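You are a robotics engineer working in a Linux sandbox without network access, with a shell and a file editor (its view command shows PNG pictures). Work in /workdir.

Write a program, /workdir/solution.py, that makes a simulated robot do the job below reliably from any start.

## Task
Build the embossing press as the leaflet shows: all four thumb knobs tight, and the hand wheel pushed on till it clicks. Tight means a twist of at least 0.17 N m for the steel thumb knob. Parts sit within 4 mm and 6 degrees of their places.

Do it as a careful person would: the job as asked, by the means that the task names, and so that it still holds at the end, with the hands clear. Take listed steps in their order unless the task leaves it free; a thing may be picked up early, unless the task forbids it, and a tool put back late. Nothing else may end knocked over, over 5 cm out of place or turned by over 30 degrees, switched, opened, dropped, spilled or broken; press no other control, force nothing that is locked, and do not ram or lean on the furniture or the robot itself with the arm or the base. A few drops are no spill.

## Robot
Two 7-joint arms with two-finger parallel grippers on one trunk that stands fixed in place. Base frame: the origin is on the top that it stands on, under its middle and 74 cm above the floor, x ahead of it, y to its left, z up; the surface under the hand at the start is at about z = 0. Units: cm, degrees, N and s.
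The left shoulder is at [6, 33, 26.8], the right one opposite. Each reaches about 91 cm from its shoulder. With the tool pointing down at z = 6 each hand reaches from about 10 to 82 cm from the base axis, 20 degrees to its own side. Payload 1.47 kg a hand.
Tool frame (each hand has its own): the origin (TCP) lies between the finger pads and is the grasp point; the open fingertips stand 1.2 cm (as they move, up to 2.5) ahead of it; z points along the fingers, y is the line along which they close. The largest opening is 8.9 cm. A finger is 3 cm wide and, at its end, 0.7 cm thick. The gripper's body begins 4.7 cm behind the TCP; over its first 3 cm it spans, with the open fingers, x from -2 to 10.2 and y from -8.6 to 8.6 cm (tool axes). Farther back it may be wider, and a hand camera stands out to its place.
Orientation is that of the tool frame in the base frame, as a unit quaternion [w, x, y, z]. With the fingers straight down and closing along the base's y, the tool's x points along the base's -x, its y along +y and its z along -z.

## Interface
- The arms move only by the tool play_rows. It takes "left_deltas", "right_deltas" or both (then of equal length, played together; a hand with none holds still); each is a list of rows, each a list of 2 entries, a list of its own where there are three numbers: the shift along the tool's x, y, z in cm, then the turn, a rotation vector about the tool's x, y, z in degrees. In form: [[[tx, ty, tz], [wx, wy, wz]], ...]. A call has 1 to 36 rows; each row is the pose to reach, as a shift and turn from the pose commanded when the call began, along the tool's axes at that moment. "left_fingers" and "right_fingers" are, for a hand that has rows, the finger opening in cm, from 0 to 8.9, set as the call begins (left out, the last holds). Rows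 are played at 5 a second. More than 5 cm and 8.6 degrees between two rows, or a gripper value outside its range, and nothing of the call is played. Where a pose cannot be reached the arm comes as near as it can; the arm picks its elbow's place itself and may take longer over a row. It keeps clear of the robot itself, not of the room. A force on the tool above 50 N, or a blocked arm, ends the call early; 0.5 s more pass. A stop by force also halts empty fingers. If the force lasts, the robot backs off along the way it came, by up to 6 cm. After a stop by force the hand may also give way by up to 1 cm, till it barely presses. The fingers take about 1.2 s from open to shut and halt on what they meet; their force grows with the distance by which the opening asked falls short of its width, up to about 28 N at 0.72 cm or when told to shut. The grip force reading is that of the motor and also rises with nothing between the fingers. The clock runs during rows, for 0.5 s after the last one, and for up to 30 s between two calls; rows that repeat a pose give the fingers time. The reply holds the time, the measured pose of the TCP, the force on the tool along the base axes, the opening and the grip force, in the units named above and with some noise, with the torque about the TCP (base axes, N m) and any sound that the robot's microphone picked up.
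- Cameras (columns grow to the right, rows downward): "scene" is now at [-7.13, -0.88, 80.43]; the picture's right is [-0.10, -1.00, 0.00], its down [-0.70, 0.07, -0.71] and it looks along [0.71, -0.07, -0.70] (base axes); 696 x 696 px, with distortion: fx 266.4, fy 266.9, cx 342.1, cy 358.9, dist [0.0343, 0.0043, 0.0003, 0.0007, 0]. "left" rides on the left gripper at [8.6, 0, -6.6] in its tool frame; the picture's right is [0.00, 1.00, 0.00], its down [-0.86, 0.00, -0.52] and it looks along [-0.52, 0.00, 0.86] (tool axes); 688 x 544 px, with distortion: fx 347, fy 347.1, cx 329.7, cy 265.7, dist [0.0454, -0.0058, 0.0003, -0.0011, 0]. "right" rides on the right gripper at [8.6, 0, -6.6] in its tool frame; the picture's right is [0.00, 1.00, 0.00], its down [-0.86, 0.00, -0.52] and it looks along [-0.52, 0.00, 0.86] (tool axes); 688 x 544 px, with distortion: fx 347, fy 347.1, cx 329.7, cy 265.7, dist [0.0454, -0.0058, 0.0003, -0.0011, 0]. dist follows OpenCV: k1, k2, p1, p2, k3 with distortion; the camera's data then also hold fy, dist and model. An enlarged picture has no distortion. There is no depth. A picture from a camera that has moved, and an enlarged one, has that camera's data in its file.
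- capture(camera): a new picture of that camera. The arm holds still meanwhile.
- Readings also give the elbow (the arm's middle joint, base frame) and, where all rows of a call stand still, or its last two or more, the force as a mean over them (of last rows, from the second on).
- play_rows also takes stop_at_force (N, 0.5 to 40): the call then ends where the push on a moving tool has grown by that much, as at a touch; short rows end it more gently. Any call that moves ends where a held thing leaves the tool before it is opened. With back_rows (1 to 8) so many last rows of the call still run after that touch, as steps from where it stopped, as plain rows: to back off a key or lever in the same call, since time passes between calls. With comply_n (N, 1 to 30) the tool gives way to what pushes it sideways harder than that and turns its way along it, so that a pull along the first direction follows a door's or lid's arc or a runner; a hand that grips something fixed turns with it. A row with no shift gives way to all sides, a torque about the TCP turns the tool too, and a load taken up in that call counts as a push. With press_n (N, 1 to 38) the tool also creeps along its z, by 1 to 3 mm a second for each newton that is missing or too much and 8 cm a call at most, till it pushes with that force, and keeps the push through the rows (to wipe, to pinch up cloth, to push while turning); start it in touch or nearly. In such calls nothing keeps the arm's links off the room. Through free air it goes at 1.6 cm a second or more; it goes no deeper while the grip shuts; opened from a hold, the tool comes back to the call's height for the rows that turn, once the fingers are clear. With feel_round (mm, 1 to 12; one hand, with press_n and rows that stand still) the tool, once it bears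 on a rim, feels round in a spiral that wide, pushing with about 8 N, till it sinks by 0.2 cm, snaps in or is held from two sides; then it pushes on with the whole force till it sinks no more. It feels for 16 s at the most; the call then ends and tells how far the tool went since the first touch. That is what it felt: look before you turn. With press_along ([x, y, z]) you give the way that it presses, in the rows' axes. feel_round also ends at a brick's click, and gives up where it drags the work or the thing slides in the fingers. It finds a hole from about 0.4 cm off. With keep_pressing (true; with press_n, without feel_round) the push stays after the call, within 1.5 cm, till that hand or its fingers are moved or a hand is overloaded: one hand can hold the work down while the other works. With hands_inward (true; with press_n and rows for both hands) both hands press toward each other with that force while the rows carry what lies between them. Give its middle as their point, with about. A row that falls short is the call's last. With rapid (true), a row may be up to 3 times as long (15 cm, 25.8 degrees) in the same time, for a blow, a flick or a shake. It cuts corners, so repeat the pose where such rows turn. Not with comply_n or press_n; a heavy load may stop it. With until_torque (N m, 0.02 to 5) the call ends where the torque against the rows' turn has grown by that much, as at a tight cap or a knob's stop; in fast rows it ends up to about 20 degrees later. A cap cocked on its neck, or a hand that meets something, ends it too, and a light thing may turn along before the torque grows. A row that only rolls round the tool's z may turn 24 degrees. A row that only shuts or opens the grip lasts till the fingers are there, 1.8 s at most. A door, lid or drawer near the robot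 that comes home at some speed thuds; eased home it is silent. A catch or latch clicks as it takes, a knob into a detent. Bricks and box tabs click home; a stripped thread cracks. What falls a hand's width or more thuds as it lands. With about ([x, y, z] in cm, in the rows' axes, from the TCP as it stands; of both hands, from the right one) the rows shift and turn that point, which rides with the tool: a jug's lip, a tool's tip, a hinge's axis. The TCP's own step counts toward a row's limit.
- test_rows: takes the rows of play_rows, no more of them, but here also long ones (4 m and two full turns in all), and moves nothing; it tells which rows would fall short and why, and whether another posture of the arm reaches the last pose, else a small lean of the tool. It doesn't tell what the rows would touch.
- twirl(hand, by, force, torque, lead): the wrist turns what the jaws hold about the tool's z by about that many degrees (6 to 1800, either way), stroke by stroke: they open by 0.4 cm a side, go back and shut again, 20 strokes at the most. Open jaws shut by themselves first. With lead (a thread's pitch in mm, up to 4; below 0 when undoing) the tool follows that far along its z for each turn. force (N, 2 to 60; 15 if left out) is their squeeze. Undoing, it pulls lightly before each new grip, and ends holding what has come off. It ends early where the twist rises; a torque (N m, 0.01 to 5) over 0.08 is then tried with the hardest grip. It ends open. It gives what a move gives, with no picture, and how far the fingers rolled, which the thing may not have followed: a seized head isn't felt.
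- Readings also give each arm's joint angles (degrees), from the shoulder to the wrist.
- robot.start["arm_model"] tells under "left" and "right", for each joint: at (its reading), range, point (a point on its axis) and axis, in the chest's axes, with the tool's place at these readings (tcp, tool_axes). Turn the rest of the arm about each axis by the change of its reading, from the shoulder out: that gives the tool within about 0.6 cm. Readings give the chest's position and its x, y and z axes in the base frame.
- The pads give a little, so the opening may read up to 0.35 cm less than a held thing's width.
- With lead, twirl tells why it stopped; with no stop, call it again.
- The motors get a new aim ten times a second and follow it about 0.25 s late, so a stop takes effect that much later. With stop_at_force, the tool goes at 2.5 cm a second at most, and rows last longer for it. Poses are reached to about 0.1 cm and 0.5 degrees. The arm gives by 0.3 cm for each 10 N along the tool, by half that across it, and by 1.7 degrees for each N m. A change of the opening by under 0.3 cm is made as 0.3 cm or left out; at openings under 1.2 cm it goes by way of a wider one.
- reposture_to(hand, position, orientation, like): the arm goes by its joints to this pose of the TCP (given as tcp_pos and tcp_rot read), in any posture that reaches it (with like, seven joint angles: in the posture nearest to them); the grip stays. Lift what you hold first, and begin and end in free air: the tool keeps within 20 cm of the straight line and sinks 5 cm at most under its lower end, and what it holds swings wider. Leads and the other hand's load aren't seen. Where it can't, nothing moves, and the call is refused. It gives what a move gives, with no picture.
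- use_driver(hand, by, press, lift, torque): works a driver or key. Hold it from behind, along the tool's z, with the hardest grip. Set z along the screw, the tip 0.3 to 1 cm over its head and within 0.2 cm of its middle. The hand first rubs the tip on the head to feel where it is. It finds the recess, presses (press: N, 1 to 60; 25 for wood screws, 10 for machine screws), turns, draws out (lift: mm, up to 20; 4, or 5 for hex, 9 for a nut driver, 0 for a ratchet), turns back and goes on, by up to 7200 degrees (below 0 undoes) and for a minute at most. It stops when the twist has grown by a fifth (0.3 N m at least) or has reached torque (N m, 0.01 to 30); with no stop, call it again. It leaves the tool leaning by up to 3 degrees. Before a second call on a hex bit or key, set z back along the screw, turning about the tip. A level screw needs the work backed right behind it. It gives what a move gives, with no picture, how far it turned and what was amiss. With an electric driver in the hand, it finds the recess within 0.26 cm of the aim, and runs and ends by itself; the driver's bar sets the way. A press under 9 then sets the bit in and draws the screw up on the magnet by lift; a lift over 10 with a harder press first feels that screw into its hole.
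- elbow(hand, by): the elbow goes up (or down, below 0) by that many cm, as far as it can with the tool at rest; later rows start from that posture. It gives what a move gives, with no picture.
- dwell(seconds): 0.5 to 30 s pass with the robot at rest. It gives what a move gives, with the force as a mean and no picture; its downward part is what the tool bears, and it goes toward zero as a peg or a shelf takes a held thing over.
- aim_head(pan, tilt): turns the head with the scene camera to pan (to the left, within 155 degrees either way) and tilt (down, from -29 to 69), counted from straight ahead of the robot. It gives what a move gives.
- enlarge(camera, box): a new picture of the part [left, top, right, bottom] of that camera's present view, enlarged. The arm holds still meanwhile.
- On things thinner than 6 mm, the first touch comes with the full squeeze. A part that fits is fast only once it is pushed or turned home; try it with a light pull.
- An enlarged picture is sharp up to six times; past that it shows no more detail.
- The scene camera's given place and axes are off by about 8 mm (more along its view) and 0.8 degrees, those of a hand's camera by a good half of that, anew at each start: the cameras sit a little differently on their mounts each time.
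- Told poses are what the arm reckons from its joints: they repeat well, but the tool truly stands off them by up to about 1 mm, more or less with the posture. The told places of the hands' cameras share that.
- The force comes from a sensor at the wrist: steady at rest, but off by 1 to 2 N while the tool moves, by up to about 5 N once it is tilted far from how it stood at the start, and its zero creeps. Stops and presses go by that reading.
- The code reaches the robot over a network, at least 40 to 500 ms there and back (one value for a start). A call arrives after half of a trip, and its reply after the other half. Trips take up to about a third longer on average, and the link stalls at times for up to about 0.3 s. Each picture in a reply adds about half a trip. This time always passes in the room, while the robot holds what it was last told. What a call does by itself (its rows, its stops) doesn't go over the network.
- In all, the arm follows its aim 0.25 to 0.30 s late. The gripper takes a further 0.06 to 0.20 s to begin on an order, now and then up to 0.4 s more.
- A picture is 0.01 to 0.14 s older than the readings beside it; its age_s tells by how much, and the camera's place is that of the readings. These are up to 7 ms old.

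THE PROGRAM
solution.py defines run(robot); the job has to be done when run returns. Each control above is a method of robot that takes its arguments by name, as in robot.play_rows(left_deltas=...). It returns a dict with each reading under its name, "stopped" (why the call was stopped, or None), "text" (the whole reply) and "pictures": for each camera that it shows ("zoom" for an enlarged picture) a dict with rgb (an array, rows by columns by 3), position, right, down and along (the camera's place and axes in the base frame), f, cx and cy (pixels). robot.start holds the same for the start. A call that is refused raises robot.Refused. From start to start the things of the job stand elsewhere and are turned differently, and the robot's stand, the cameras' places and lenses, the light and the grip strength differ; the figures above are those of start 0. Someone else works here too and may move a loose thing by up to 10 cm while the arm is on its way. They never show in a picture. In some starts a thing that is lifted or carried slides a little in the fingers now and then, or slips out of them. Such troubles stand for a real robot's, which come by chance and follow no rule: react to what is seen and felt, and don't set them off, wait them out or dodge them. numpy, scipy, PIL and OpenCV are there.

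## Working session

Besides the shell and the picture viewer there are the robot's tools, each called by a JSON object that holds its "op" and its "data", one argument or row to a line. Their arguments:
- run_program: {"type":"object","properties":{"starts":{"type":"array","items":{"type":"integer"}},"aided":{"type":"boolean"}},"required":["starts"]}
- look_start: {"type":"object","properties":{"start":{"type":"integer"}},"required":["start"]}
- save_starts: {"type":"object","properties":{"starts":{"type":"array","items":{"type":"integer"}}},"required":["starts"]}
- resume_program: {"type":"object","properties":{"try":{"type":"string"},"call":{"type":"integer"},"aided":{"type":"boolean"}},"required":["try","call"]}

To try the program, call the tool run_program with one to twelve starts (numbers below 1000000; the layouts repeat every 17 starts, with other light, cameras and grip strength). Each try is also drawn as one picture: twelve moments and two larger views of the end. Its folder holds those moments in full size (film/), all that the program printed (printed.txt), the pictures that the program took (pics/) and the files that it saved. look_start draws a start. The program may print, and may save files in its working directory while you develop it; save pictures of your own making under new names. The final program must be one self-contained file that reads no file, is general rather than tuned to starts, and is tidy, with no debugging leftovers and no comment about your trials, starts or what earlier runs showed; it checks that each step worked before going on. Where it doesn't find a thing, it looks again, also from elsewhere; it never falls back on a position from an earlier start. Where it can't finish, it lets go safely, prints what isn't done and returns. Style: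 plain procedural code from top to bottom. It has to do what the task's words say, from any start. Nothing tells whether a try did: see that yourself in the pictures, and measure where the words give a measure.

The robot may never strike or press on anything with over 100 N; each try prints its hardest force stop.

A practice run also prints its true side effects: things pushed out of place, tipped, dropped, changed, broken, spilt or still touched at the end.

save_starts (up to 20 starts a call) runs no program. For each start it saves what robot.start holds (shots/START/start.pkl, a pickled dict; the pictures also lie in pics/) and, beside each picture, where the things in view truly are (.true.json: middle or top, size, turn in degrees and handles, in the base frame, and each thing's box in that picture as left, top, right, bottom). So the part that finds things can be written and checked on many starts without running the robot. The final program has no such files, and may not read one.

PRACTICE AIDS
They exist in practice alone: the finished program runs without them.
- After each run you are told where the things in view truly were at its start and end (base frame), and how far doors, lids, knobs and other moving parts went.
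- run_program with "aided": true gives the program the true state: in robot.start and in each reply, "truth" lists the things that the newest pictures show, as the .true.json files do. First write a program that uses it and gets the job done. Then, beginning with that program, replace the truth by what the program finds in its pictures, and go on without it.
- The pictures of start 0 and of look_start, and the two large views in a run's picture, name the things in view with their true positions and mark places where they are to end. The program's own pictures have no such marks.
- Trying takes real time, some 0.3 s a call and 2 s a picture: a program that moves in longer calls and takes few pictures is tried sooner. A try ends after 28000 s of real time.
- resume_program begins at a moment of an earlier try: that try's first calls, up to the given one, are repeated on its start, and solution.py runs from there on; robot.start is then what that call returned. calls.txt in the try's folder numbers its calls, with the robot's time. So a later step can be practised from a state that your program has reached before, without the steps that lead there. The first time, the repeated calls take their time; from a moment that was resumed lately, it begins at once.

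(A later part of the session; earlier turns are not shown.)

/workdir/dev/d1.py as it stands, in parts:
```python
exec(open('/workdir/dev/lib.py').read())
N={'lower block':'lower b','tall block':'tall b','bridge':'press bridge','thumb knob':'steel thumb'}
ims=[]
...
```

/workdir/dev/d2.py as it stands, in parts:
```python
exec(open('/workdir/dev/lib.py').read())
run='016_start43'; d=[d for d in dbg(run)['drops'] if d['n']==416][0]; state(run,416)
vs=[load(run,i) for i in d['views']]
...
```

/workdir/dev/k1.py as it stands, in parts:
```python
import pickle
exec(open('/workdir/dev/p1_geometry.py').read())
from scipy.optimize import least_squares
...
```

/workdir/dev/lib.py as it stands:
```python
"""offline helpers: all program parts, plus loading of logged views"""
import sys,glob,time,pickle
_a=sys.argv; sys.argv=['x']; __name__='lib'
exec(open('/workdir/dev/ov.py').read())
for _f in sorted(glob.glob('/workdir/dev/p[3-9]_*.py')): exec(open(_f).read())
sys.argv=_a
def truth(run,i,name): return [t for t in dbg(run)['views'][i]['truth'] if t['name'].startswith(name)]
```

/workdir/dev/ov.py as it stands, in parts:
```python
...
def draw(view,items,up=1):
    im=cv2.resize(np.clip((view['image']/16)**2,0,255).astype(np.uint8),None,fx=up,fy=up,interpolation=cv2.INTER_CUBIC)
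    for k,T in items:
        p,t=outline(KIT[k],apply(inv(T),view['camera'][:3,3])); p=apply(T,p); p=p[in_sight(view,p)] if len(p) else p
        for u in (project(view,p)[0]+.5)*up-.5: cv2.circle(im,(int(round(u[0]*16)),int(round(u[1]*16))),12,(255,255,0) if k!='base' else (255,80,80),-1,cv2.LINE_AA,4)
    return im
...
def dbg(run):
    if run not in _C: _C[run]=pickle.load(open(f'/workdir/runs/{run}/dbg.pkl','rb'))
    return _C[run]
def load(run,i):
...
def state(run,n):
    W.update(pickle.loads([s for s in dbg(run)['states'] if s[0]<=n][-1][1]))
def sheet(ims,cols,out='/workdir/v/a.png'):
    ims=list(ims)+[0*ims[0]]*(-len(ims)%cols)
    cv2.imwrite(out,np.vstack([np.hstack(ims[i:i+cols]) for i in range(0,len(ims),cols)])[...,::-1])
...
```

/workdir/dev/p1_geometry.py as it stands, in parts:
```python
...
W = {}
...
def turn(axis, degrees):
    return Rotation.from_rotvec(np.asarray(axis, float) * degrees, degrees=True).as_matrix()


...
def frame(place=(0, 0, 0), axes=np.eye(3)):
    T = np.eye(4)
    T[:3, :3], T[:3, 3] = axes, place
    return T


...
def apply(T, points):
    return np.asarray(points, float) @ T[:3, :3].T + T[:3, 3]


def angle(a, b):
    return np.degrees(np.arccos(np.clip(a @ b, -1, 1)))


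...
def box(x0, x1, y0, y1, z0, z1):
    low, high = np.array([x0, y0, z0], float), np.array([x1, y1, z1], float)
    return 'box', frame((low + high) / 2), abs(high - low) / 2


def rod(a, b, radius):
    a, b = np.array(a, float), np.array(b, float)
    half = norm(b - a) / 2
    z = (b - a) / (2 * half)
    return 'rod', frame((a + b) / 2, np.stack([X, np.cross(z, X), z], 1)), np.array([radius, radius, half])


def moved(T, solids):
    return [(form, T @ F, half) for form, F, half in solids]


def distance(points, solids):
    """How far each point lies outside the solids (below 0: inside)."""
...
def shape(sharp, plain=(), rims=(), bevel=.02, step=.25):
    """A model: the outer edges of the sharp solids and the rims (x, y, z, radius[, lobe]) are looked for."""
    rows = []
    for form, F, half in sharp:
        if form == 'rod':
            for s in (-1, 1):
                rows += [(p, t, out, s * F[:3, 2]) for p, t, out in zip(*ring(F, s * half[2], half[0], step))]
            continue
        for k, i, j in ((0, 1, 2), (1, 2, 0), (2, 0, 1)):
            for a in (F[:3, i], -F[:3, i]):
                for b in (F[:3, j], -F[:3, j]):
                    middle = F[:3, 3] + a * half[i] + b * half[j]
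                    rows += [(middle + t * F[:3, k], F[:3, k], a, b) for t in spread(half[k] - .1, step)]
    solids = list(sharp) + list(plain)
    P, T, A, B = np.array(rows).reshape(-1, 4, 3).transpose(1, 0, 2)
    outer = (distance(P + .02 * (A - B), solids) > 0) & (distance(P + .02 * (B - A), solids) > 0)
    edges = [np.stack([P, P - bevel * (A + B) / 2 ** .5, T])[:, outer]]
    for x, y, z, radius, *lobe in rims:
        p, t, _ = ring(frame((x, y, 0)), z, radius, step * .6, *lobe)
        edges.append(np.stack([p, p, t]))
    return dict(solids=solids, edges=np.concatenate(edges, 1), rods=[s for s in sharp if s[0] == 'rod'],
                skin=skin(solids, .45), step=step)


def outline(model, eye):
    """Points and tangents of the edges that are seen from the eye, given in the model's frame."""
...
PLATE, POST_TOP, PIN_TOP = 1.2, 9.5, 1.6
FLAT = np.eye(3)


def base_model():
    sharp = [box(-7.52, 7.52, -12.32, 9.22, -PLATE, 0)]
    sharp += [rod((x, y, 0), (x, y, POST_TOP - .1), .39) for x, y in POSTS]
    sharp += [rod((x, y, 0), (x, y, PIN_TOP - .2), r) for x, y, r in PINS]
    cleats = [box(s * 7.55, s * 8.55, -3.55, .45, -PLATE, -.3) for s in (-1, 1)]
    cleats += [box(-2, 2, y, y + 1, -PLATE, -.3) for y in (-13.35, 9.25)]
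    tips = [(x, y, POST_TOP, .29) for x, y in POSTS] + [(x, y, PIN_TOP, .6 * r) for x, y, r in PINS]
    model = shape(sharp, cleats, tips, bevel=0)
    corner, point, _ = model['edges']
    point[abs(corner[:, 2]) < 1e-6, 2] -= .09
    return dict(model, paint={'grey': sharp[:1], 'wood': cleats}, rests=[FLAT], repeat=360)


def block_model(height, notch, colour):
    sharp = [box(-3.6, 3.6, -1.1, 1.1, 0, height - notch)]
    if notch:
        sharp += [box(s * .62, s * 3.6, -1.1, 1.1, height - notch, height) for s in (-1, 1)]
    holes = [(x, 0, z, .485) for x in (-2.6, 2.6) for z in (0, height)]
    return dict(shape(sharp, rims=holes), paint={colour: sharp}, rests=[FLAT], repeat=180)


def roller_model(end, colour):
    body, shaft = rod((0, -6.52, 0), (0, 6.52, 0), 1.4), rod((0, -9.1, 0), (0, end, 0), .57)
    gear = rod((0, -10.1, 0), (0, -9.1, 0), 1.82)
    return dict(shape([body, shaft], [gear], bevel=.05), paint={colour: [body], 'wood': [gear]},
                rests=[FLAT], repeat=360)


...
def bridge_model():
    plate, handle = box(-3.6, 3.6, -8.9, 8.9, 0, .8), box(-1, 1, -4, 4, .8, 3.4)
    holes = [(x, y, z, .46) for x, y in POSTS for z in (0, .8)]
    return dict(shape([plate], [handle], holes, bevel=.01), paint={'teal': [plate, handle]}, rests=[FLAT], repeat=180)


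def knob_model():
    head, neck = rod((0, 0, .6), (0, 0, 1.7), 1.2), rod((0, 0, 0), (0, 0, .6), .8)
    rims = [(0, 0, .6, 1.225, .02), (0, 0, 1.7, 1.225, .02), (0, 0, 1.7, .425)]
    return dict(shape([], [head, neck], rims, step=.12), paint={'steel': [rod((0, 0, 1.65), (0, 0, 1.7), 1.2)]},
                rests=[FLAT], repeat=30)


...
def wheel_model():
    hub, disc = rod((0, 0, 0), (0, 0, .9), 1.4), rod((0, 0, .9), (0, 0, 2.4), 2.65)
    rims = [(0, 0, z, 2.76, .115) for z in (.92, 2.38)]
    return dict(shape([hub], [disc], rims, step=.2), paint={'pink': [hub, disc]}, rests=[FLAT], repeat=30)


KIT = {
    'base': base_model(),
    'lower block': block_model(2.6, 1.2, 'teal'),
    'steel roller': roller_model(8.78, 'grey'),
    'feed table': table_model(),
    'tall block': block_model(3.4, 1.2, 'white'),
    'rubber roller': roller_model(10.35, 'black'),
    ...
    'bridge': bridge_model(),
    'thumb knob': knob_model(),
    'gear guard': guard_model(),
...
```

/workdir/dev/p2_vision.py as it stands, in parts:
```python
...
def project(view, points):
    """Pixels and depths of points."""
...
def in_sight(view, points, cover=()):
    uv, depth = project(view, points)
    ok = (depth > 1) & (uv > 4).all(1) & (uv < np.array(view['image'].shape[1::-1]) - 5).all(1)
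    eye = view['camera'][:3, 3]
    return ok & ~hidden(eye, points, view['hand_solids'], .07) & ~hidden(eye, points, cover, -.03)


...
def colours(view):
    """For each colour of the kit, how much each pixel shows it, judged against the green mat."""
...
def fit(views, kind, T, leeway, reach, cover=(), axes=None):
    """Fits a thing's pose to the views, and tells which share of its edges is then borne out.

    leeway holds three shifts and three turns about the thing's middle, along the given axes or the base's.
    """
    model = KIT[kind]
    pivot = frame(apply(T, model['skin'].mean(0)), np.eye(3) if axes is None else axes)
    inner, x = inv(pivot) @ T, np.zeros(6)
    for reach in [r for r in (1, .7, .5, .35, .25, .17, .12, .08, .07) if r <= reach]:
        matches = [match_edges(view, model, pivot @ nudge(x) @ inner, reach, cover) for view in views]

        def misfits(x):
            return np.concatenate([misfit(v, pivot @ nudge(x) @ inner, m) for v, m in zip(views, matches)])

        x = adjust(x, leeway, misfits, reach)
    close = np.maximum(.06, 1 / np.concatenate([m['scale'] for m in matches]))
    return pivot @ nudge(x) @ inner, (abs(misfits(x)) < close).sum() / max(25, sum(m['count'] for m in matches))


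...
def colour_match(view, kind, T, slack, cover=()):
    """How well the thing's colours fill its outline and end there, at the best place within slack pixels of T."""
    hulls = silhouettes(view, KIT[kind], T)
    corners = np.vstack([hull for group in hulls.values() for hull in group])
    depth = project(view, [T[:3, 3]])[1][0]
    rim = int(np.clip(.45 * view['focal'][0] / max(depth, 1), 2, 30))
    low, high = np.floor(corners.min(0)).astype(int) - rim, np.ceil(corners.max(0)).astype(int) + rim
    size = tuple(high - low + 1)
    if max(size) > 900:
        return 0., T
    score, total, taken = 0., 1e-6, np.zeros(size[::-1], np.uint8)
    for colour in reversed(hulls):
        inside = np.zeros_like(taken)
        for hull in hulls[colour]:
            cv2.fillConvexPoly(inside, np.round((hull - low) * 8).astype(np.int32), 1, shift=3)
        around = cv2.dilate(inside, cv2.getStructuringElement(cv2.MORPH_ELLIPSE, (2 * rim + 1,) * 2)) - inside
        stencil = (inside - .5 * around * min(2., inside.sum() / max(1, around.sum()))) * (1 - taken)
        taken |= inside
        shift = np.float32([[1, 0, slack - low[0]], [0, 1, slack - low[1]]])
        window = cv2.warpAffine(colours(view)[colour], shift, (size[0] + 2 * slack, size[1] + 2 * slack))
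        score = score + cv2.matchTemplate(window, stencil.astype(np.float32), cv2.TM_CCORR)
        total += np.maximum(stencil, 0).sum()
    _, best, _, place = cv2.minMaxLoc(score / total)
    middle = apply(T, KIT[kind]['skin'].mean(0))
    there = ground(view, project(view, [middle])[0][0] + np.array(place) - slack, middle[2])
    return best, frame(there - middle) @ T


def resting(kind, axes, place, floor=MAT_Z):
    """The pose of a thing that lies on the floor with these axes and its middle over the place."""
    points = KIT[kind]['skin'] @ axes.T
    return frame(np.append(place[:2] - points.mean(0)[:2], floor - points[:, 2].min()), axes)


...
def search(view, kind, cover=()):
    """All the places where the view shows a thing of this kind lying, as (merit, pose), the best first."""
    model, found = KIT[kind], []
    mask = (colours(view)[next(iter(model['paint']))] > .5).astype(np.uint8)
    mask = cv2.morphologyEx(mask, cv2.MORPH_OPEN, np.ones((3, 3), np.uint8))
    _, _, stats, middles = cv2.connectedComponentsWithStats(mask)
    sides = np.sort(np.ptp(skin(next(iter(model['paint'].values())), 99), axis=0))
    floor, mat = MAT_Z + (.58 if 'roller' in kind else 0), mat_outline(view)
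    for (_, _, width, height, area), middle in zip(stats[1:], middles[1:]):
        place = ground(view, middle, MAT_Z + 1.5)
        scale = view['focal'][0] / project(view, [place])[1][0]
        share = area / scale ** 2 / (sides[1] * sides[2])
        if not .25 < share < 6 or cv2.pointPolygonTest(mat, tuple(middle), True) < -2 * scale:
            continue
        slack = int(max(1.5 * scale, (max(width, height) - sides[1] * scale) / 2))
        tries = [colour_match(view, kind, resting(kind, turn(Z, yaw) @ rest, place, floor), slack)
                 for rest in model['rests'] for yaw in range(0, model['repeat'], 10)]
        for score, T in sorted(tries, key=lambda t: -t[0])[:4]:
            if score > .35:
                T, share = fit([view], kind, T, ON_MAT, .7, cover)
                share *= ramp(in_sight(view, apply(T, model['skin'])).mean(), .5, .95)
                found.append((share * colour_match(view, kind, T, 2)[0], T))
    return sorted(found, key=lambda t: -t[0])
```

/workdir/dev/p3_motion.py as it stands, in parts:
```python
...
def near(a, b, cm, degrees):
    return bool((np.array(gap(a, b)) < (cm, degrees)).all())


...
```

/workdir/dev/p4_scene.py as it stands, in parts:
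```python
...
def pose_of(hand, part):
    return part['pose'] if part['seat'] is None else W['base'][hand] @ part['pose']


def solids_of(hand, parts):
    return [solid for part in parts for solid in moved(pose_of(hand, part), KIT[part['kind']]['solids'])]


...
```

View /workdir/v/a.png

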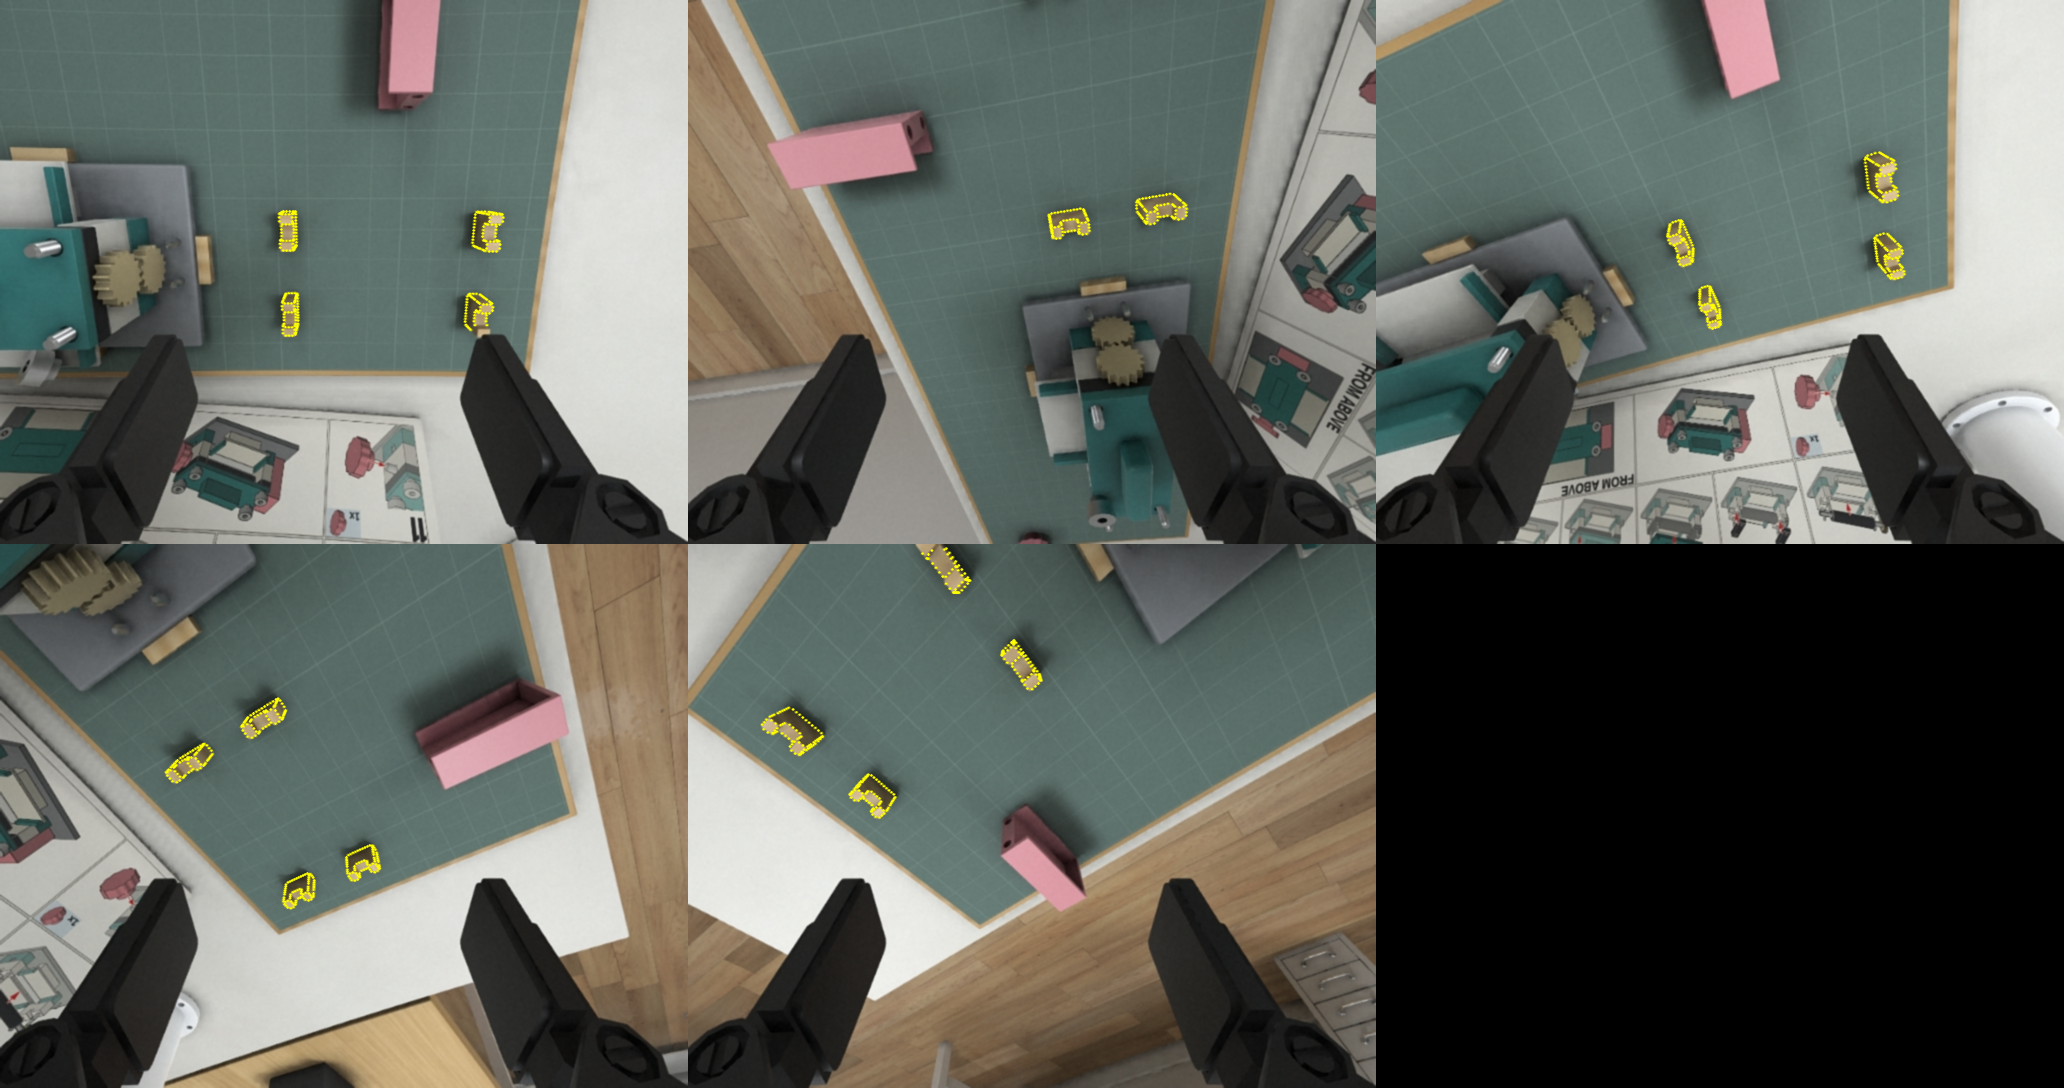

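```bash
cd /workdir; mkdir -p dev/old1 && cp dev/p*_*.py dev/old1/ && python3 - <<'E'
s=open('dev/p1_geometry.py').read()
s=s.replace("""    return dict(solids=solids, edges=np.concatenate(edges, 1), rods=[s for s in sharp if s[0] == 'rod'],
                skin=skin(solids, .45), step=step)""","""    points = skin(solids, .45)
    return dict(solids=solids, edges=np.concatenate(edges, 1), rods=[s for s in sharp if s[0] == 'rod'], step=step,
                skin=points, middle=points.mean(0), radius=norm(points - points.mean(0), axis=1).max(), stand=np.eye(3))""")
s=s.replace("rests=[FLAT], ","").replace(",\n                rests=[FLAT]",",").replace("FLAT = np.eye(3)\n","SIDEWAYS = turn(X, -90)\n")
s=s.replace("""    body, shaft = rod((0, -6.52, 0), (0, 6.52, 0), 1.4), rod((0, -9.1, 0), (0, end, 0), .57)
    gear = rod((0, -10.1, 0), (0, -9.1, 0), 1.82)
    return dict(shape([body, shaft], [gear], bevel=.05), paint={colour: [body], 'wood': [gear]},
                repeat=360)""","""    body, shaft = rod((0, 0, -6.52), (0, 0, 6.52), 1.4), rod((0, 0, -9.1), (0, 0, end), .57)
    gear = rod((0, 0, -10.1), (0, 0, -9.1), 1.82)
    return dict(shape([body, shaft], [gear], bevel=.05), paint={colour: [body], 'wood': [gear]}, repeat=1, stand=SIDEWAYS)


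def cradle_model():
    return shape([box(-1.4, 1.4, -.5, .5, 0, 1.8)] + [box(s * .62, s * 1.4, -.5, .5, 1.8, 2.7) for s in (-1, 1)])""")
s=s.replace("1.225, .02)","1.225, -.02)").replace("2.76, .115)","2.76, -.115)")
s=s.replace("    'lower block': block_model(2.6","    'cradle': cradle_model(),\n    'lower block': block_model(2.6")
open('dev/p1_geometry.py','w').write(s)
s=open('dev/p2_vision.py').read()
s=s.replace("model['skin'].mean(0)","model['middle']").replace("KIT[kind]['skin'].mean(0)","KIT[kind]['middle']")
s=s.replace("""resting(kind, turn(Z, yaw) @ rest, place, floor), slack)
                 for rest in model['rests'] for yaw in range(0, model['repeat'], 10)]""","""resting(kind, turn(Z, yaw) @ model['stand'], place, floor), slack)
                 for yaw in range(0, 360 if 'roller' in kind else model['repeat'], 10)]""")
s=s.rstrip('\n')+'''


def colour_gate(view, kind):
    """How much each pixel shows one of the kind's colours, in the light or in the shade."""
    shades = colours(view)
    return np.max([shades['steel' if colour in ('white', 'grey') else colour] for colour in KIT[kind]['paint']], 0)


def strange_edges(view, kind, things):
    """Per pixel: whether it is clear of the fingers, and the doubled direction of an edge that no known thing explains."""
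    image, cover = view['image'], solids_of(things)
    clear = np.ones(image.shape[:2], np.uint8)
    for solid in view['hand_solids']:
        uv, depth = project(view, skin([solid], .7))
        if (depth > 1.5).any():
            cv2.fillConvexPoly(clear, cv2.convexHull(uv[depth > 1.5].astype(np.int32)), 0)
    clear = cv2.erode(clear, np.ones((7, 7), np.uint8))
    edge = (cv2.Canny(image.clip(0, 255).astype(np.uint8), 12, 24, L2gradient=True) > 0) * clear
    for other, T in things:
        points = apply(T, outline(KIT[other], apply(inv(T), view['camera'][:3, 3]))[0])
        for pixel in project(view, points[in_sight(view, points, cover)])[0]:
            cv2.circle(edge, pixel.round().astype(int).tolist(), 3, 0, -1)
    slope = ((cv2.Sobel(image, -1, 1, 0) + 1j * cv2.Sobel(image, -1, 0, 1)) ** 2).sum(2)
    return clear, -slope / (abs(slope) + 1e-6) * edge * cv2.dilate(colour_gate(view, kind), np.ones((5, 5), np.uint8))


def guess_poses(views, kind, place, things):
    """Tries a thing in every posture round the place against the strange edges, and gives the likeliest poses."""
    model = KIT[kind]
    blur = np.clip(.075 * model['radius'], .2, .55)
    margin, spans = int(model['radius'] / blur) + 2, [int(span / blur) for span in (32, 32, 14)]
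    size = np.array(spans) + 2 * margin
    cells = np.indices(spans).reshape(3, -1).T
    points = cells * blur + (place[0] - 16, place[1] - 16, .4)
    ways = np.array([(i, j, k) for i in range(-2, 3) for j in range(-2, 3) for k in range(3)
                     if np.gcd.reduce([i, j, k]) == 1 and (k, j, i) > (0, 0, 0) and i * i + j * j + k * k < 6])
    ways = ways / norm(ways, axis=1)[:, None]
    doubled, likely, seen, weights = [], 0., 0., []
    for view in views:
        clear, edge = strange_edges(view, kind, things)
        scale = view['focal'][0] / norm(view['camera'][:3, 3] - (place[0], place[1], 4))
        fine, wide = blur * scale, .4 * model['radius'] * scale
        maps = [cv2.GaussianBlur(part.astype(np.float32), (0, 0), fine) * fine * 2.5 for part in (edge.real, edge.imag)]
        busy = np.minimum(cv2.GaussianBlur(abs(edge).astype(np.float32), (0, 0), wide) * wide * 2, 1)
        maps += [busy * cv2.GaussianBlur(colour_gate(view, kind), (0, 0), fine), np.ones_like(busy)]
        uv, _ = project(view, points)
        values = cv2.remap(np.dstack(maps) * clear[..., None], uv.astype(np.float32).reshape(spans[0], -1, 2), None,
                           cv2.INTER_LINEAR).reshape(-1, 4)
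        likely, seen = likely + values[:, 2], seen + values[:, 3]
        flat = (ways @ view['camera'][:3, 0] + 1j * ways @ view['camera'][:3, 1]) ** 2
        doubled.append(values[:, :2].clip(-1, 1))
        weights += [flat.real, flat.imag]
    seen = np.maximum(seen, 3)
    doubled, volume = np.hstack(doubled) / seen[:, None], np.zeros((len(ways), *size), np.int8)
    for layer, weight in zip(volume, np.float32(weights).T):
        layer[margin:-margin, margin:-margin, margin:-margin] = (80 * doubled @ weight).reshape(spans)
    centres = np.flatnonzero((cells.sum(1) % 2 == 0) & (cells[:, 2] % 2 == 0))
    centres = centres[np.argsort(-(likely / seen)[centres])[:9000]]
    centres = centres[distance(points[centres], solids_of(things)) > .3][:5000]
    strides, guesses = np.array([size[1] * size[2], size[2], 1]), []
    starts = (cells[centres] + margin) @ strides
    for tilt in range(0, 181, 15):
        turns = max(1, round(model['repeat'] * np.sin(np.radians(tilt)) / 15)) if model['repeat'] > 30 else 1
        for spin in np.arange(turns) * model['repeat'] / turns:
            axes = turn(X, tilt) @ turn(Z, spin)
            eyes = [model['middle'] + (25 * Z + side) @ axes for side in (10 * X, -10 * X, 10 * Y, -10 * Y)]
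            point, tangent = np.concatenate([outline(model, eye) for eye in eyes], 1)
            some = np.linspace(0, len(point) - 1, 70).astype(int)
            for yaw in range(0, 360 if tilt % 180 else model['repeat'], 10):
                R = turn(Z, yaw) @ axes
                steps = np.round((point[some] - model['middle']) @ R.T / blur).astype(int) @ strides
                steps += abs(tangent[some] @ R.T @ ways.T).argmax(1) * size.prod()
                scores = volume.ravel().take(steps[:, None] + starts).sum(0, dtype=np.int16)
                guesses.append((scores.max(), frame(points[centres[scores.argmax()]] - R @ model['middle'], R)))
    best = []
    for _, T in sorted(guesses, key=lambda t: -t[0])[:400]:
        if len(best) < 30 and not any(near(T, other, 1.5, 19) for other in best):
            best.append(T)
    return best


def solids_of(things):
    return [solid for kind, T in things for solid in moved(T, KIT[kind]['solids'])]


'''
open('dev/p2_vision.py','w').write(s)
E
grep -n "rests\|FLAT" dev/p*.py; sed -i 's/def solids_of(hand, parts)/def solids_of_old(hand, parts)/' dev/p4_scene.py
cat > dev/d3.py <<'E'
exec(open('/workdir/dev/lib.py').read())
N={'lower block':'lower b','tall block':'tall b','bridge':'press bridge','thumb knob':'steel thumb'}
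def old(kind,T): return T@frame(axes=SIDEWAYS) if 'roller' in kind else T@frame(axes=turn(Z,15)) if KIT[kind]['repeat']==30 else T
def centre(kind,T): s=KIT[kind]['skin']; return apply(T,(s.min(0)+s.max(0))/2)
def cases(run):
    state(run,50 if run[-2:]!='46' else 45); first=[s for s in dbg(run)['states']][0]; W.update(pickle.loads(first[1]))
    cr=[('cradle',frame((*(p['pose'][:2,3]+(0,s*7.85)),1.5))) for p in W['parts'] if 'roller' in p['kind'] for s in (-1,1)]
    for d in dbg(run)['drops']:
        state(run,d['n']); vs=[load(run,i) for i in d['views']]; h=vs[0]['hand']
        things=[('base',W['base'][h])]+cr+[(p['kind'],old(p['kind'],pose_of(h,p))) for p in W['parts']]
        tr=[t for i in d['views'] for t in truth(run,i,N.get(d['kind'],d['kind']))]
        yield d,vs,things,tr
if __name__=='lib' and len(sys.argv)>1 and sys.argv[0].endswith('d3.py'):
  ims=[]
  for run in sys.argv[1:]:
    run='016_start'+run; extra=[]
    for d,vs,things,tr in cases(run):
        kind=d['kind']; things=things+extra; t0=time.time()
        gs=guess_poses(vs,kind,d['place'],things); t1=time.time()
        fs=[fit(vs,kind,T,(1,1,1,15,15,15),.7,solids_of(things)) for T in gs]; t2=time.time()
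        k=int(np.argmax([f[1] for f in fs])); T,s=fs[k]; extra.append((kind,T))
        second=max([f[1] for f in fs if not (norm(centre(kind,f[0])-centre(kind,T))<.4 and angle(f[0][:3,2],T[:3,2])<10)],default=0)
        t=min(tr,key=lambda t:norm(t['centre']-centre(kind,T))) if tr else None
        print(run[-2:],d['n'],kind,f'rank {k} share {s:.2f} second {second:.2f} tilt {angle(T[:3,2],Z):.0f}',t and (centre(kind,T)-t['centre'],t['tilt']),f'{t1-t0:.0f}s {t2-t1:.0f}s',flush=True)
        v=vs[2]; im=draw(v,[(kind,T)]); c=project(v,[centre(kind,T)])[0][0].astype(int); c=np.clip(c,(170,140),(688-170,544-140))
        im=im[c[1]-140:c[1]+140,c[0]-170:c[0]+170].copy(); cv2.putText(im,f"{run[-2:]} {d['n']} {kind} {s:.2f}",(5,20),0,.6,(255,255,255),2); ims.append(im)
  sheet(ims,6,'/workdir/v/a%s.png'%sys.argv[1])
E
(OMP_NUM_THREADS=1 timeout 570 python3 dev/d3.py 36 43 > v/o1.txt 2>&1 &  OMP_NUM_THREADS=1 timeout 570 python3 dev/d3.py 38 35 > v/o2.txt 2>&1; wait); cat v/o1.txt v/o2.txt
```

```text
36 50 lower block rank 0 share 0.84 second 0.78 tilt 1 (array([0.12, 0.07, 0.01]), 0) 5s 6s
36 73 lower block rank 5 share 0.79 second 0.66 tilt 91 (array([ 0.06, -0.08,  0.11]), 90) 3s 7s
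36 96 steel roller rank 6 share 0.75 second 0.50 tilt 76 (array([ 0.11,  1.37, -0.2 ]), 104) 1s 8s
36 119 feed table rank 0 share 0.81 second 0.49 tilt 52 (array([0.19, 0.12, 0.08]), 51) 3s 9s
36 140 feed table rank 0 share 0.78 second 0.69 tilt 74 (array([-0.  , -0.05,  0.09]), 75) 3s 9s
36 177 tall block rank 2 share 0.43 second 0.43 tilt 133 (array([-12.51,  -6.96,  -2.13]), 40) 4s 7s
36 199 rubber roller rank 1 share 0.71 second 0.68 tilt 87 (array([ 0.04,  0.01, -0.01]), 88) 1s 7s
36 221 pressure block rank 5 share 0.76 second 0.76 tilt 177 (array([0.14, 0.1 , 0.06]), 0) 4s 7s
36 244 pressure block rank 0 share 0.87 second 0.87 tilt 16 (array([-0.  , -0.12,  0.13]), 16) 4s 7s
36 266 bridge rank 16 share 0.89 second 0.89 tilt 163 (array([ 0.11,  0.88, -2.36]), 17) 3s 10s
36 289 thumb knob rank 9 share 0.62 second 0.57 tilt 119 (array([-16.59,  -3.07,  -6.35]), 143) 3s 7s
36 351 gear guard rank 0 share 0.90 second 0.66 tilt 90 (array([0.09, 0.09, 0.03]), 90) 5s 9s
36 373 hand wheel rank 15 share 0.62 second 0.57 tilt 16 None 3s 8s
43 323 thumb knob rank 4 share 0.74 second 0.57 tilt 65 (array([-6.87,  2.81, -6.45]), 55) 3s 7s
43 347 thumb knob rank 5 share 0.56 second 0.52 tilt 62 (array([-4.26, -9.54, -1.76]), 55) 3s 7s
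43 369 thumb knob rank 0 share 0.67 second 0.66 tilt 67 (array([-6.48,  5.98, -6.25]), 55) 3s 7s
43 393 thumb knob rank 22 share 0.72 second 0.62 tilt 130 (array([-5.51, 10.36, -5.87]), 55) 3s 7s
43 416 gear guard rank 2 share 0.77 second 0.75 tilt 90 (array([ 0.07, -0.01,  0.12]), 90) 4s 8s
43 438 hand wheel rank 1 share 0.63 second 0.62 tilt 9 None 3s 9s
38 122 feed table rank 2 share 0.84 second 0.64 tilt 0 (array([-0.1 , -0.07,  0.05]), 0) 3s 8s
38 145 feed table rank 0 share 0.79 second 0.62 tilt 60 (array([-0.12, -0.12,  0.15]), 60) 3s 9s
38 167 tall block rank 1 share 0.92 second 0.67 tilt 180 (array([-0.01, -0.17,  0.13]), 180) 4s 7s
38 189 tall block rank 2 share 0.41 second 0.41 tilt 69 (array([-15.1 ,   6.62,  -1.14]), 90) 4s 7s
38 211 rubber roller rank 0 share 0.44 second 0.38 tilt 95 (array([12.42, 27.39,  0.41]), 91) 1s 8s
38 233 pressure block rank 27 share 0.93 second 0.93 tilt 1 (array([ 0.  , -0.12,  0.1 ]), 0) 4s 7s
38 256 pressure block rank 19 share 0.87 second 0.87 tilt 178 (array([-0.06, -0.08,  0.15]), 180) 4s 6s
38 278 bridge rank 2 share 0.79 second 0.57 tilt 134 (array([ 0.14, -1.93, -1.65]), 46) 3s 11s
38 363 gear guard rank 0 share 0.80 second 0.78 tilt 90 (array([ 0.03, -0.07,  0.12]), 90) 4s 8s
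38 385 hand wheel rank 7 share 0.21 second 0.20 tilt 149 None 3s 8s
35 159 tall block rank 0 share 0.82 second 0.66 tilt 90 (array([-0.1 ,  0.08,  0.07]), 90) 5s 8s
35 182 tall block rank 12 share 0.47 second 0.42 tilt 124 (array([-14.39, -13.6 ,  -7.43]), 0) 5s 7s
35 205 rubber roller rank 1 share 0.82 second 0.78 tilt 92 (array([-0.11, -0.04,  0.1 ]), 92) 1s 7s
35 227 pressure block rank 3 share 0.89 second 0.89 tilt 19 (array([-0.09,  0.03,  0.05]), 19) 4s 7s
35 250 pressure block rank 5 share 0.67 second 0.67 tilt 180 (array([ 0.06, -0.01,  0.09]), 0) 5s 7s
35 272 bridge rank 2 share 0.88 second 0.88 tilt 20 (array([ 0.06, -0.06,  0.04]), 20) 3s 10s
35 397 gear guard rank 0 share 0.84 second 0.49 tilt 0 (array([-0.1 ,  0.04,  0.08]), 0) 4s 8s
35 419 hand wheel rank 7 share 0.59 second 0.52 tilt 23 None 3s 8s
```

```bash
cd /workdir; python3 - <<'E'
s=open('dev/p1_geometry.py').read()
s=s.replace("""    return dict(shape([plate], [handle], holes, bevel=.01), paint""","""    model = shape([plate, handle], rims=holes, bevel=.01)
    _, point, _ = model['edges']
    point[point[:, 2] > .9] *= .88, .97, .98
    return dict(model, paint""")
open('dev/p1_geometry.py','w').write(s)
s=open('dev/p2_vision.py').read()
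s=s.replace("def guess_poses(views, kind, place, things):","def guess_poses(views, kind, place, things, on_mat=True):")
s=s.replace("""        maps += [busy * cv2.GaussianBlur(colour_gate(view, kind), (0, 0), fine), np.ones_like(busy)]""","""        maps += [np.log(.1 + busy * cv2.GaussianBlur(colour_gate(view, kind), (0, 0), fine)), np.ones_like(busy)]""")
s=s.replace("""        likely, seen = likely + values[:, 2], seen + values[:, 3]
""","""        likely, seen = likely + values[:, 2] - (1 - values[:, 3]), seen + values[:, 3]
""")
s=s.replace("""    centres = np.flatnonzero((cells.sum(1) % 2 == 0) & (cells[:, 2] % 2 == 0))
    centres = centres[np.argsort(-(likely / seen)[centres])[:9000]]
    centres = centres[distance(points[centres], solids_of(things)) > .3][:5000]
""","""    centres = np.flatnonzero((cells.sum(1) % 2 == 0) & (cells[:, 2] % 2 == 0))
    centres = centres[(distance(points[centres] * (1, 1, 0), [W['board']]) < .5) == on_mat]
    centres = centres[np.argsort(-likely[centres])[:20000]]
    centres = centres[distance(points[centres], solids_of(things) + [W['board']]) > .3][:5000]
""")
open('dev/p2_vision.py','w').write(s)
s=open('dev/d3.py').read()
s=s.replace("        tr=[t for","        W['board']=box(31,62,W['middle']-41.2,W['middle']+38.8,-3,1.5)\n        tr=[t for")
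s=s.replace("fs=[fit(vs,kind,T,(1,1,1,15,15,15),.7,solids_of(things)) for T in gs]","fs=[fit(vs,kind,T,(1,1,1,15,15,15),.7,solids_of(things)) for T in gs[:20]]")
open('dev/d3.py','w').write(s)
E
(OMP_NUM_THREADS=1 timeout 570 python3 dev/d3.py 36 43 > v/o1.txt 2>&1 &  OMP_NUM_THREADS=1 timeout 570 python3 dev/d3.py 38 35 > v/o2.txt 2>&1; wait); cat v/o1.txt v/o2.txt | sed 's/array//' | grep -E "tall|knob|wheel|bridge|Error|File"
```

```text
36 177 tall block rank 6 share 0.88 second 0.63 tilt 41 (([-0.01,  0.02,  0.09]), 40) 4s 4s
36 266 bridge rank 1 share 0.89 second 0.79 tilt 163 (([ 0.11,  0.88, -2.36]), 17) 3s 7s
36 289 thumb knob rank 11 share 0.80 second 0.70 tilt 144 (([0.09, 0.11, 0.03]), 143) 3s 4s
36 373 hand wheel rank 0 share 0.58 second 0.56 tilt 4 None 3s 6s
43 323 thumb knob rank 3 share 0.47 second 0.43 tilt 177 (([0.11, 0.19, 0.52]), 55) 3s 5s
43 347 thumb knob rank 1 share 0.55 second 0.51 tilt 132 (([-4.35,  2.9 , -2.47]), 55) 3s 4s
43 369 thumb knob rank 13 share 0.91 second 0.76 tilt 179 (([ 0.06, -0.06,  0.01]), 180) 3s 5s
43 393 thumb knob rank 12 share 0.92 second 0.79 tilt 179 (([-0.02, -0.04, -0.01]), 180) 3s 5s
43 438 hand wheel rank 15 share 0.63 second 0.62 tilt 9 None 3s 5s
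38 167 tall block rank 1 share 0.92 second 0.76 tilt 180 (([-0.01, -0.17,  0.13]), 180) 4s 5s
38 189 tall block rank 10 share 0.82 second 0.65 tilt 89 (([-0.08, -0.02,  0.14]), 90) 3s 5s
38 278 bridge rank 1 share 0.77 second 0.76 tilt 46 (([-0.08, -0.05,  0.14]), 46) 3s 7s
38 385 hand wheel rank 17 share 0.20 second 0.20 tilt 37 None 3s 5s
35 159 tall block rank 0 share 0.82 second 0.66 tilt 90 (([-0.1 ,  0.08,  0.07]), 90) 3s 5s
35 182 tall block rank 11 share 0.51 second 0.42 tilt 84 (([  3.27, -10.67,  -3.01]), 0) 3s 5s
35 272 bridge rank 0 share 0.88 second 0.50 tilt 160 (([ 0.06,  0.83, -2.4 ]), 20) 3s 7s
35 419 hand wheel rank 15 share 0.24 second 0.22 tilt 17 None 3s 5s
```

View /workdir/v/a36.png

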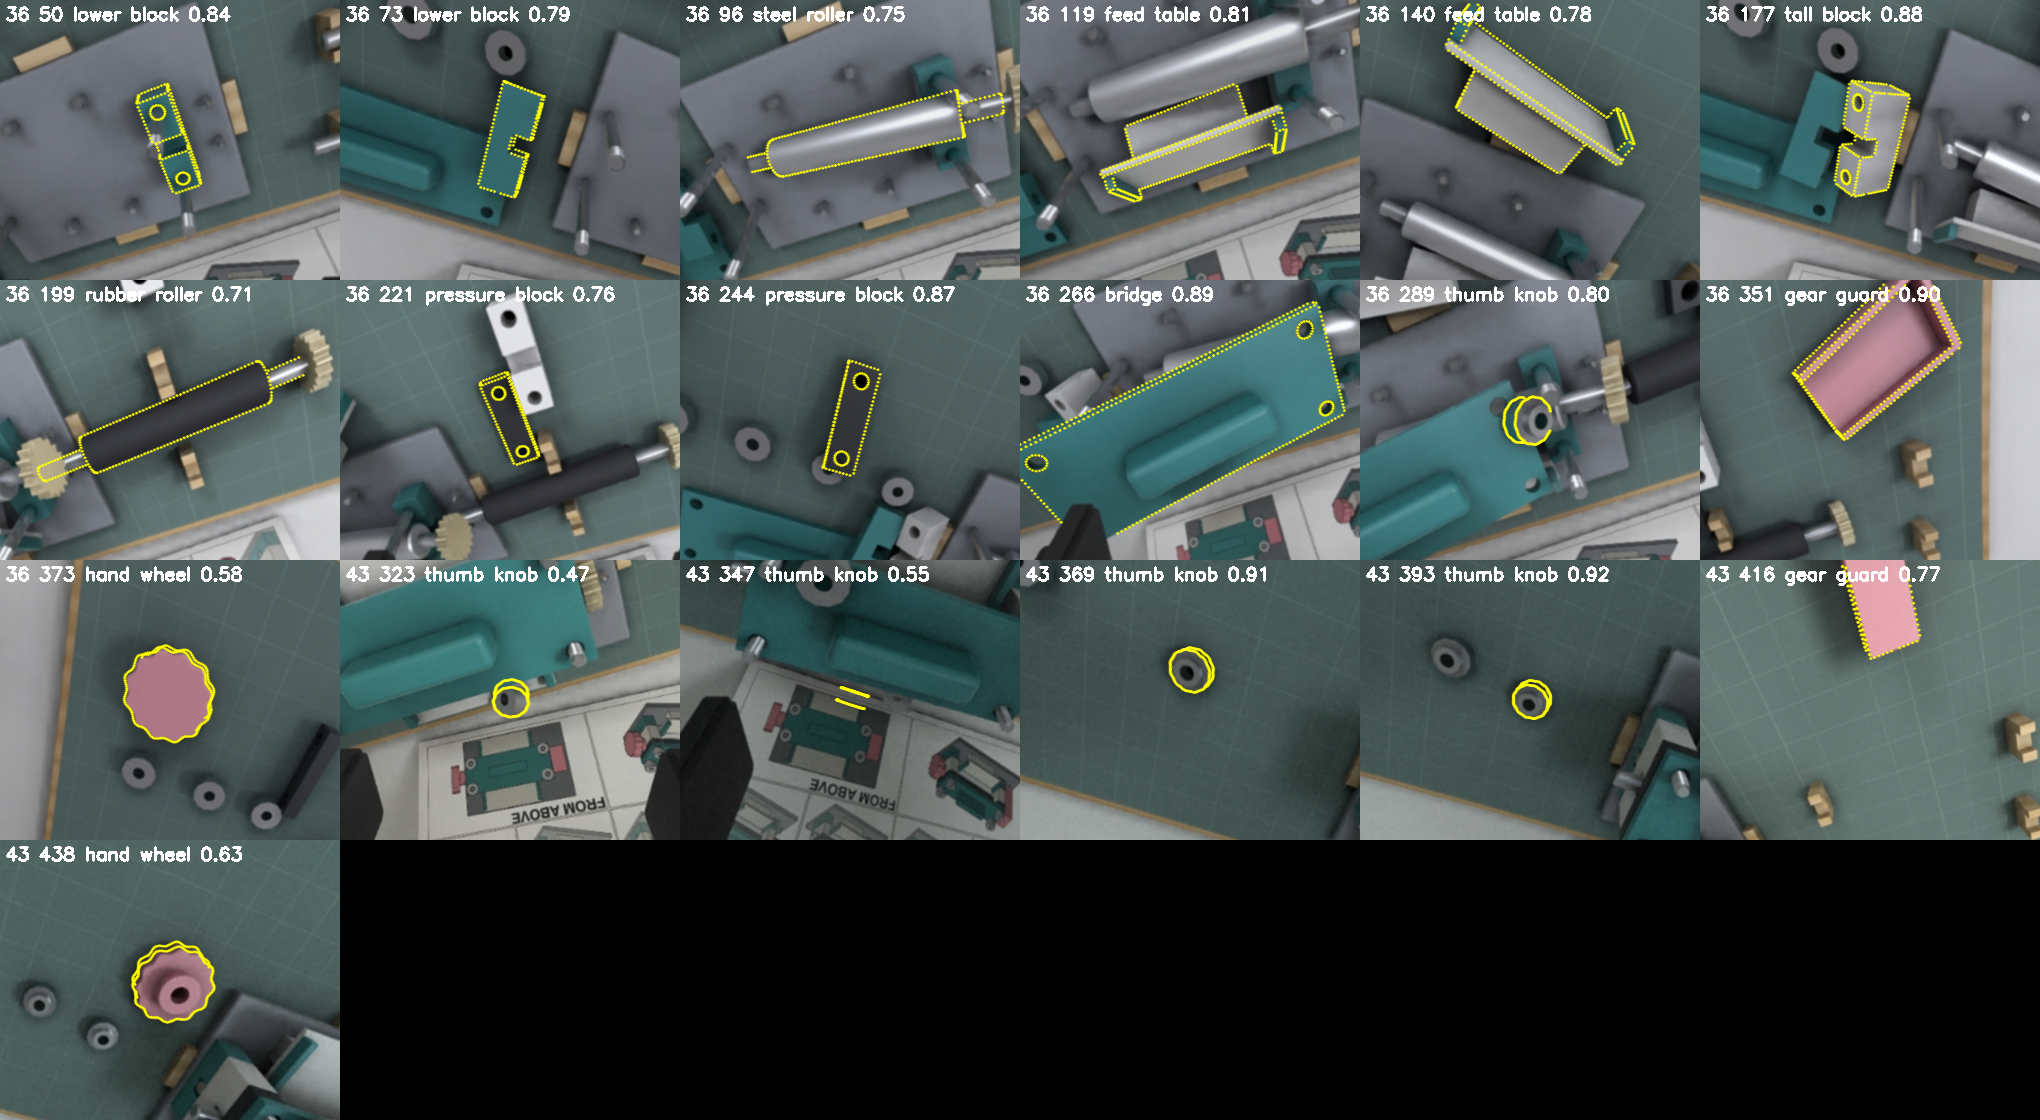

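```bash
cd /workdir; cat > dev/d4.py <<'E'
exec(open('/workdir/dev/d3.py').read().split("if __name__")[0])
import itertools
C={}
for run,n in (('016_start43',438),('016_start36',373),('016_start43',393),('016_start43',347)):
    for d,vs,things,tr in cases(run):
        if d['n']==n: C[n]=(vs,things); break
def wheel(R,lobe,z0,z1,hub,bore):
    return dict(shape([rod((0,0,0),(0,0,z0),hub)],[rod((0,0,z0),(0,0,z1),R-lobe)],[(0,0,z,R,-lobe) for z in (z0+.02,z1-.02)]+[(0,0,0,bore)],step=.2),paint={'pink':[]},repeat=30)
P=[2.76,.115,.9,2.4,1.4,.6]
Ts={}
for n,flip in ((438,1),(373,0)):
    vs,things=C[n]; g=guess_poses(vs,'hand wheel',vs[2]['tool'][:3,3],things)[0]; c=centre('hand wheel',g)
    KIT['w']=wheel(*P)
    Ts[n]=max((fit(vs,'w',resting('w',turn(Z,a)@turn(X,180*flip),c),(1,1,.01,.1,.1,15),.5) for a in (0,8,15,22)),key=lambda t:t[1])[0]
def f(p):
    KIT['w']=wheel(*p); return [fit(C[n][0],'w',resting('w',Ts[n][:3,:3],Ts[n][:3,3],1.55),(1,1,.01,.1,.1,15),.17) for n in Ts]
best=sum(o[1] for o in f(P)); print(best)
for it in range(3):
    for i,st in enumerate((.03,.02,.1,.1,.04,.03)):
        for s in (-1,1):
            while True:
                q=list(P); q[i]+=s*st; b=sum(o[1] for o in f(q))
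                if b>best+.003: best,P=b,q
                else: break
    print(np.round(P,3),best)
o=f(P); print([a[1] for a in o])
def crop(v,k,T,w=70,up=5):
    c=project(v,[centre(k,T)])[0][0].astype(int); c=np.clip(c,w,(688-w,544-w)); return draw(v,[(k,T)],up)[(c[1]-w)*up:(c[1]+w)*up,(c[0]-w)*up:(c[0]+w)*up]
ims=[crop(C[n][0][i],'w',T,60,4) for n,(T,s) in zip(Ts,o) for i in (1,3)]
vs=C[393][0]; g=guess_poses(vs,'thumb knob',vs[2]['tool'][:3,3],C[393][1]); T=max((fit(vs,'thumb knob',a,(1,1,1,15,15,15),.7) for a in g[:15]),key=lambda t:t[1])[0]
ims+=[crop(vs[i],'thumb knob',T,30,8) for i in (1,3)]
vs=C[347][0]; T,s=fit(vs,'thumb knob',frame((44.7,18.4,10.7)),(1,1,1,15,15,15),.35); print(s,T[:3,3])
ims+=[crop(vs[i],'thumb knob',T,60,4) for i in (1,3)]
sheet(ims,4)
E
python3 dev/d4.py
```

```text
0.9380055933136381
[2.67 0.1  0.9  2.9  1.4  0.57] 1.4231983301695483
[2.67 0.1  1.3  2.9  1.4  0.57] 1.792896562166339
[2.67 0.1  1.3  2.9  1.4  0.57] 1.792896562166339
[np.float64(0.9154834347532116), np.float64(0.8774131274131274)]
0.885 [44.71 18.35 10.84]
```

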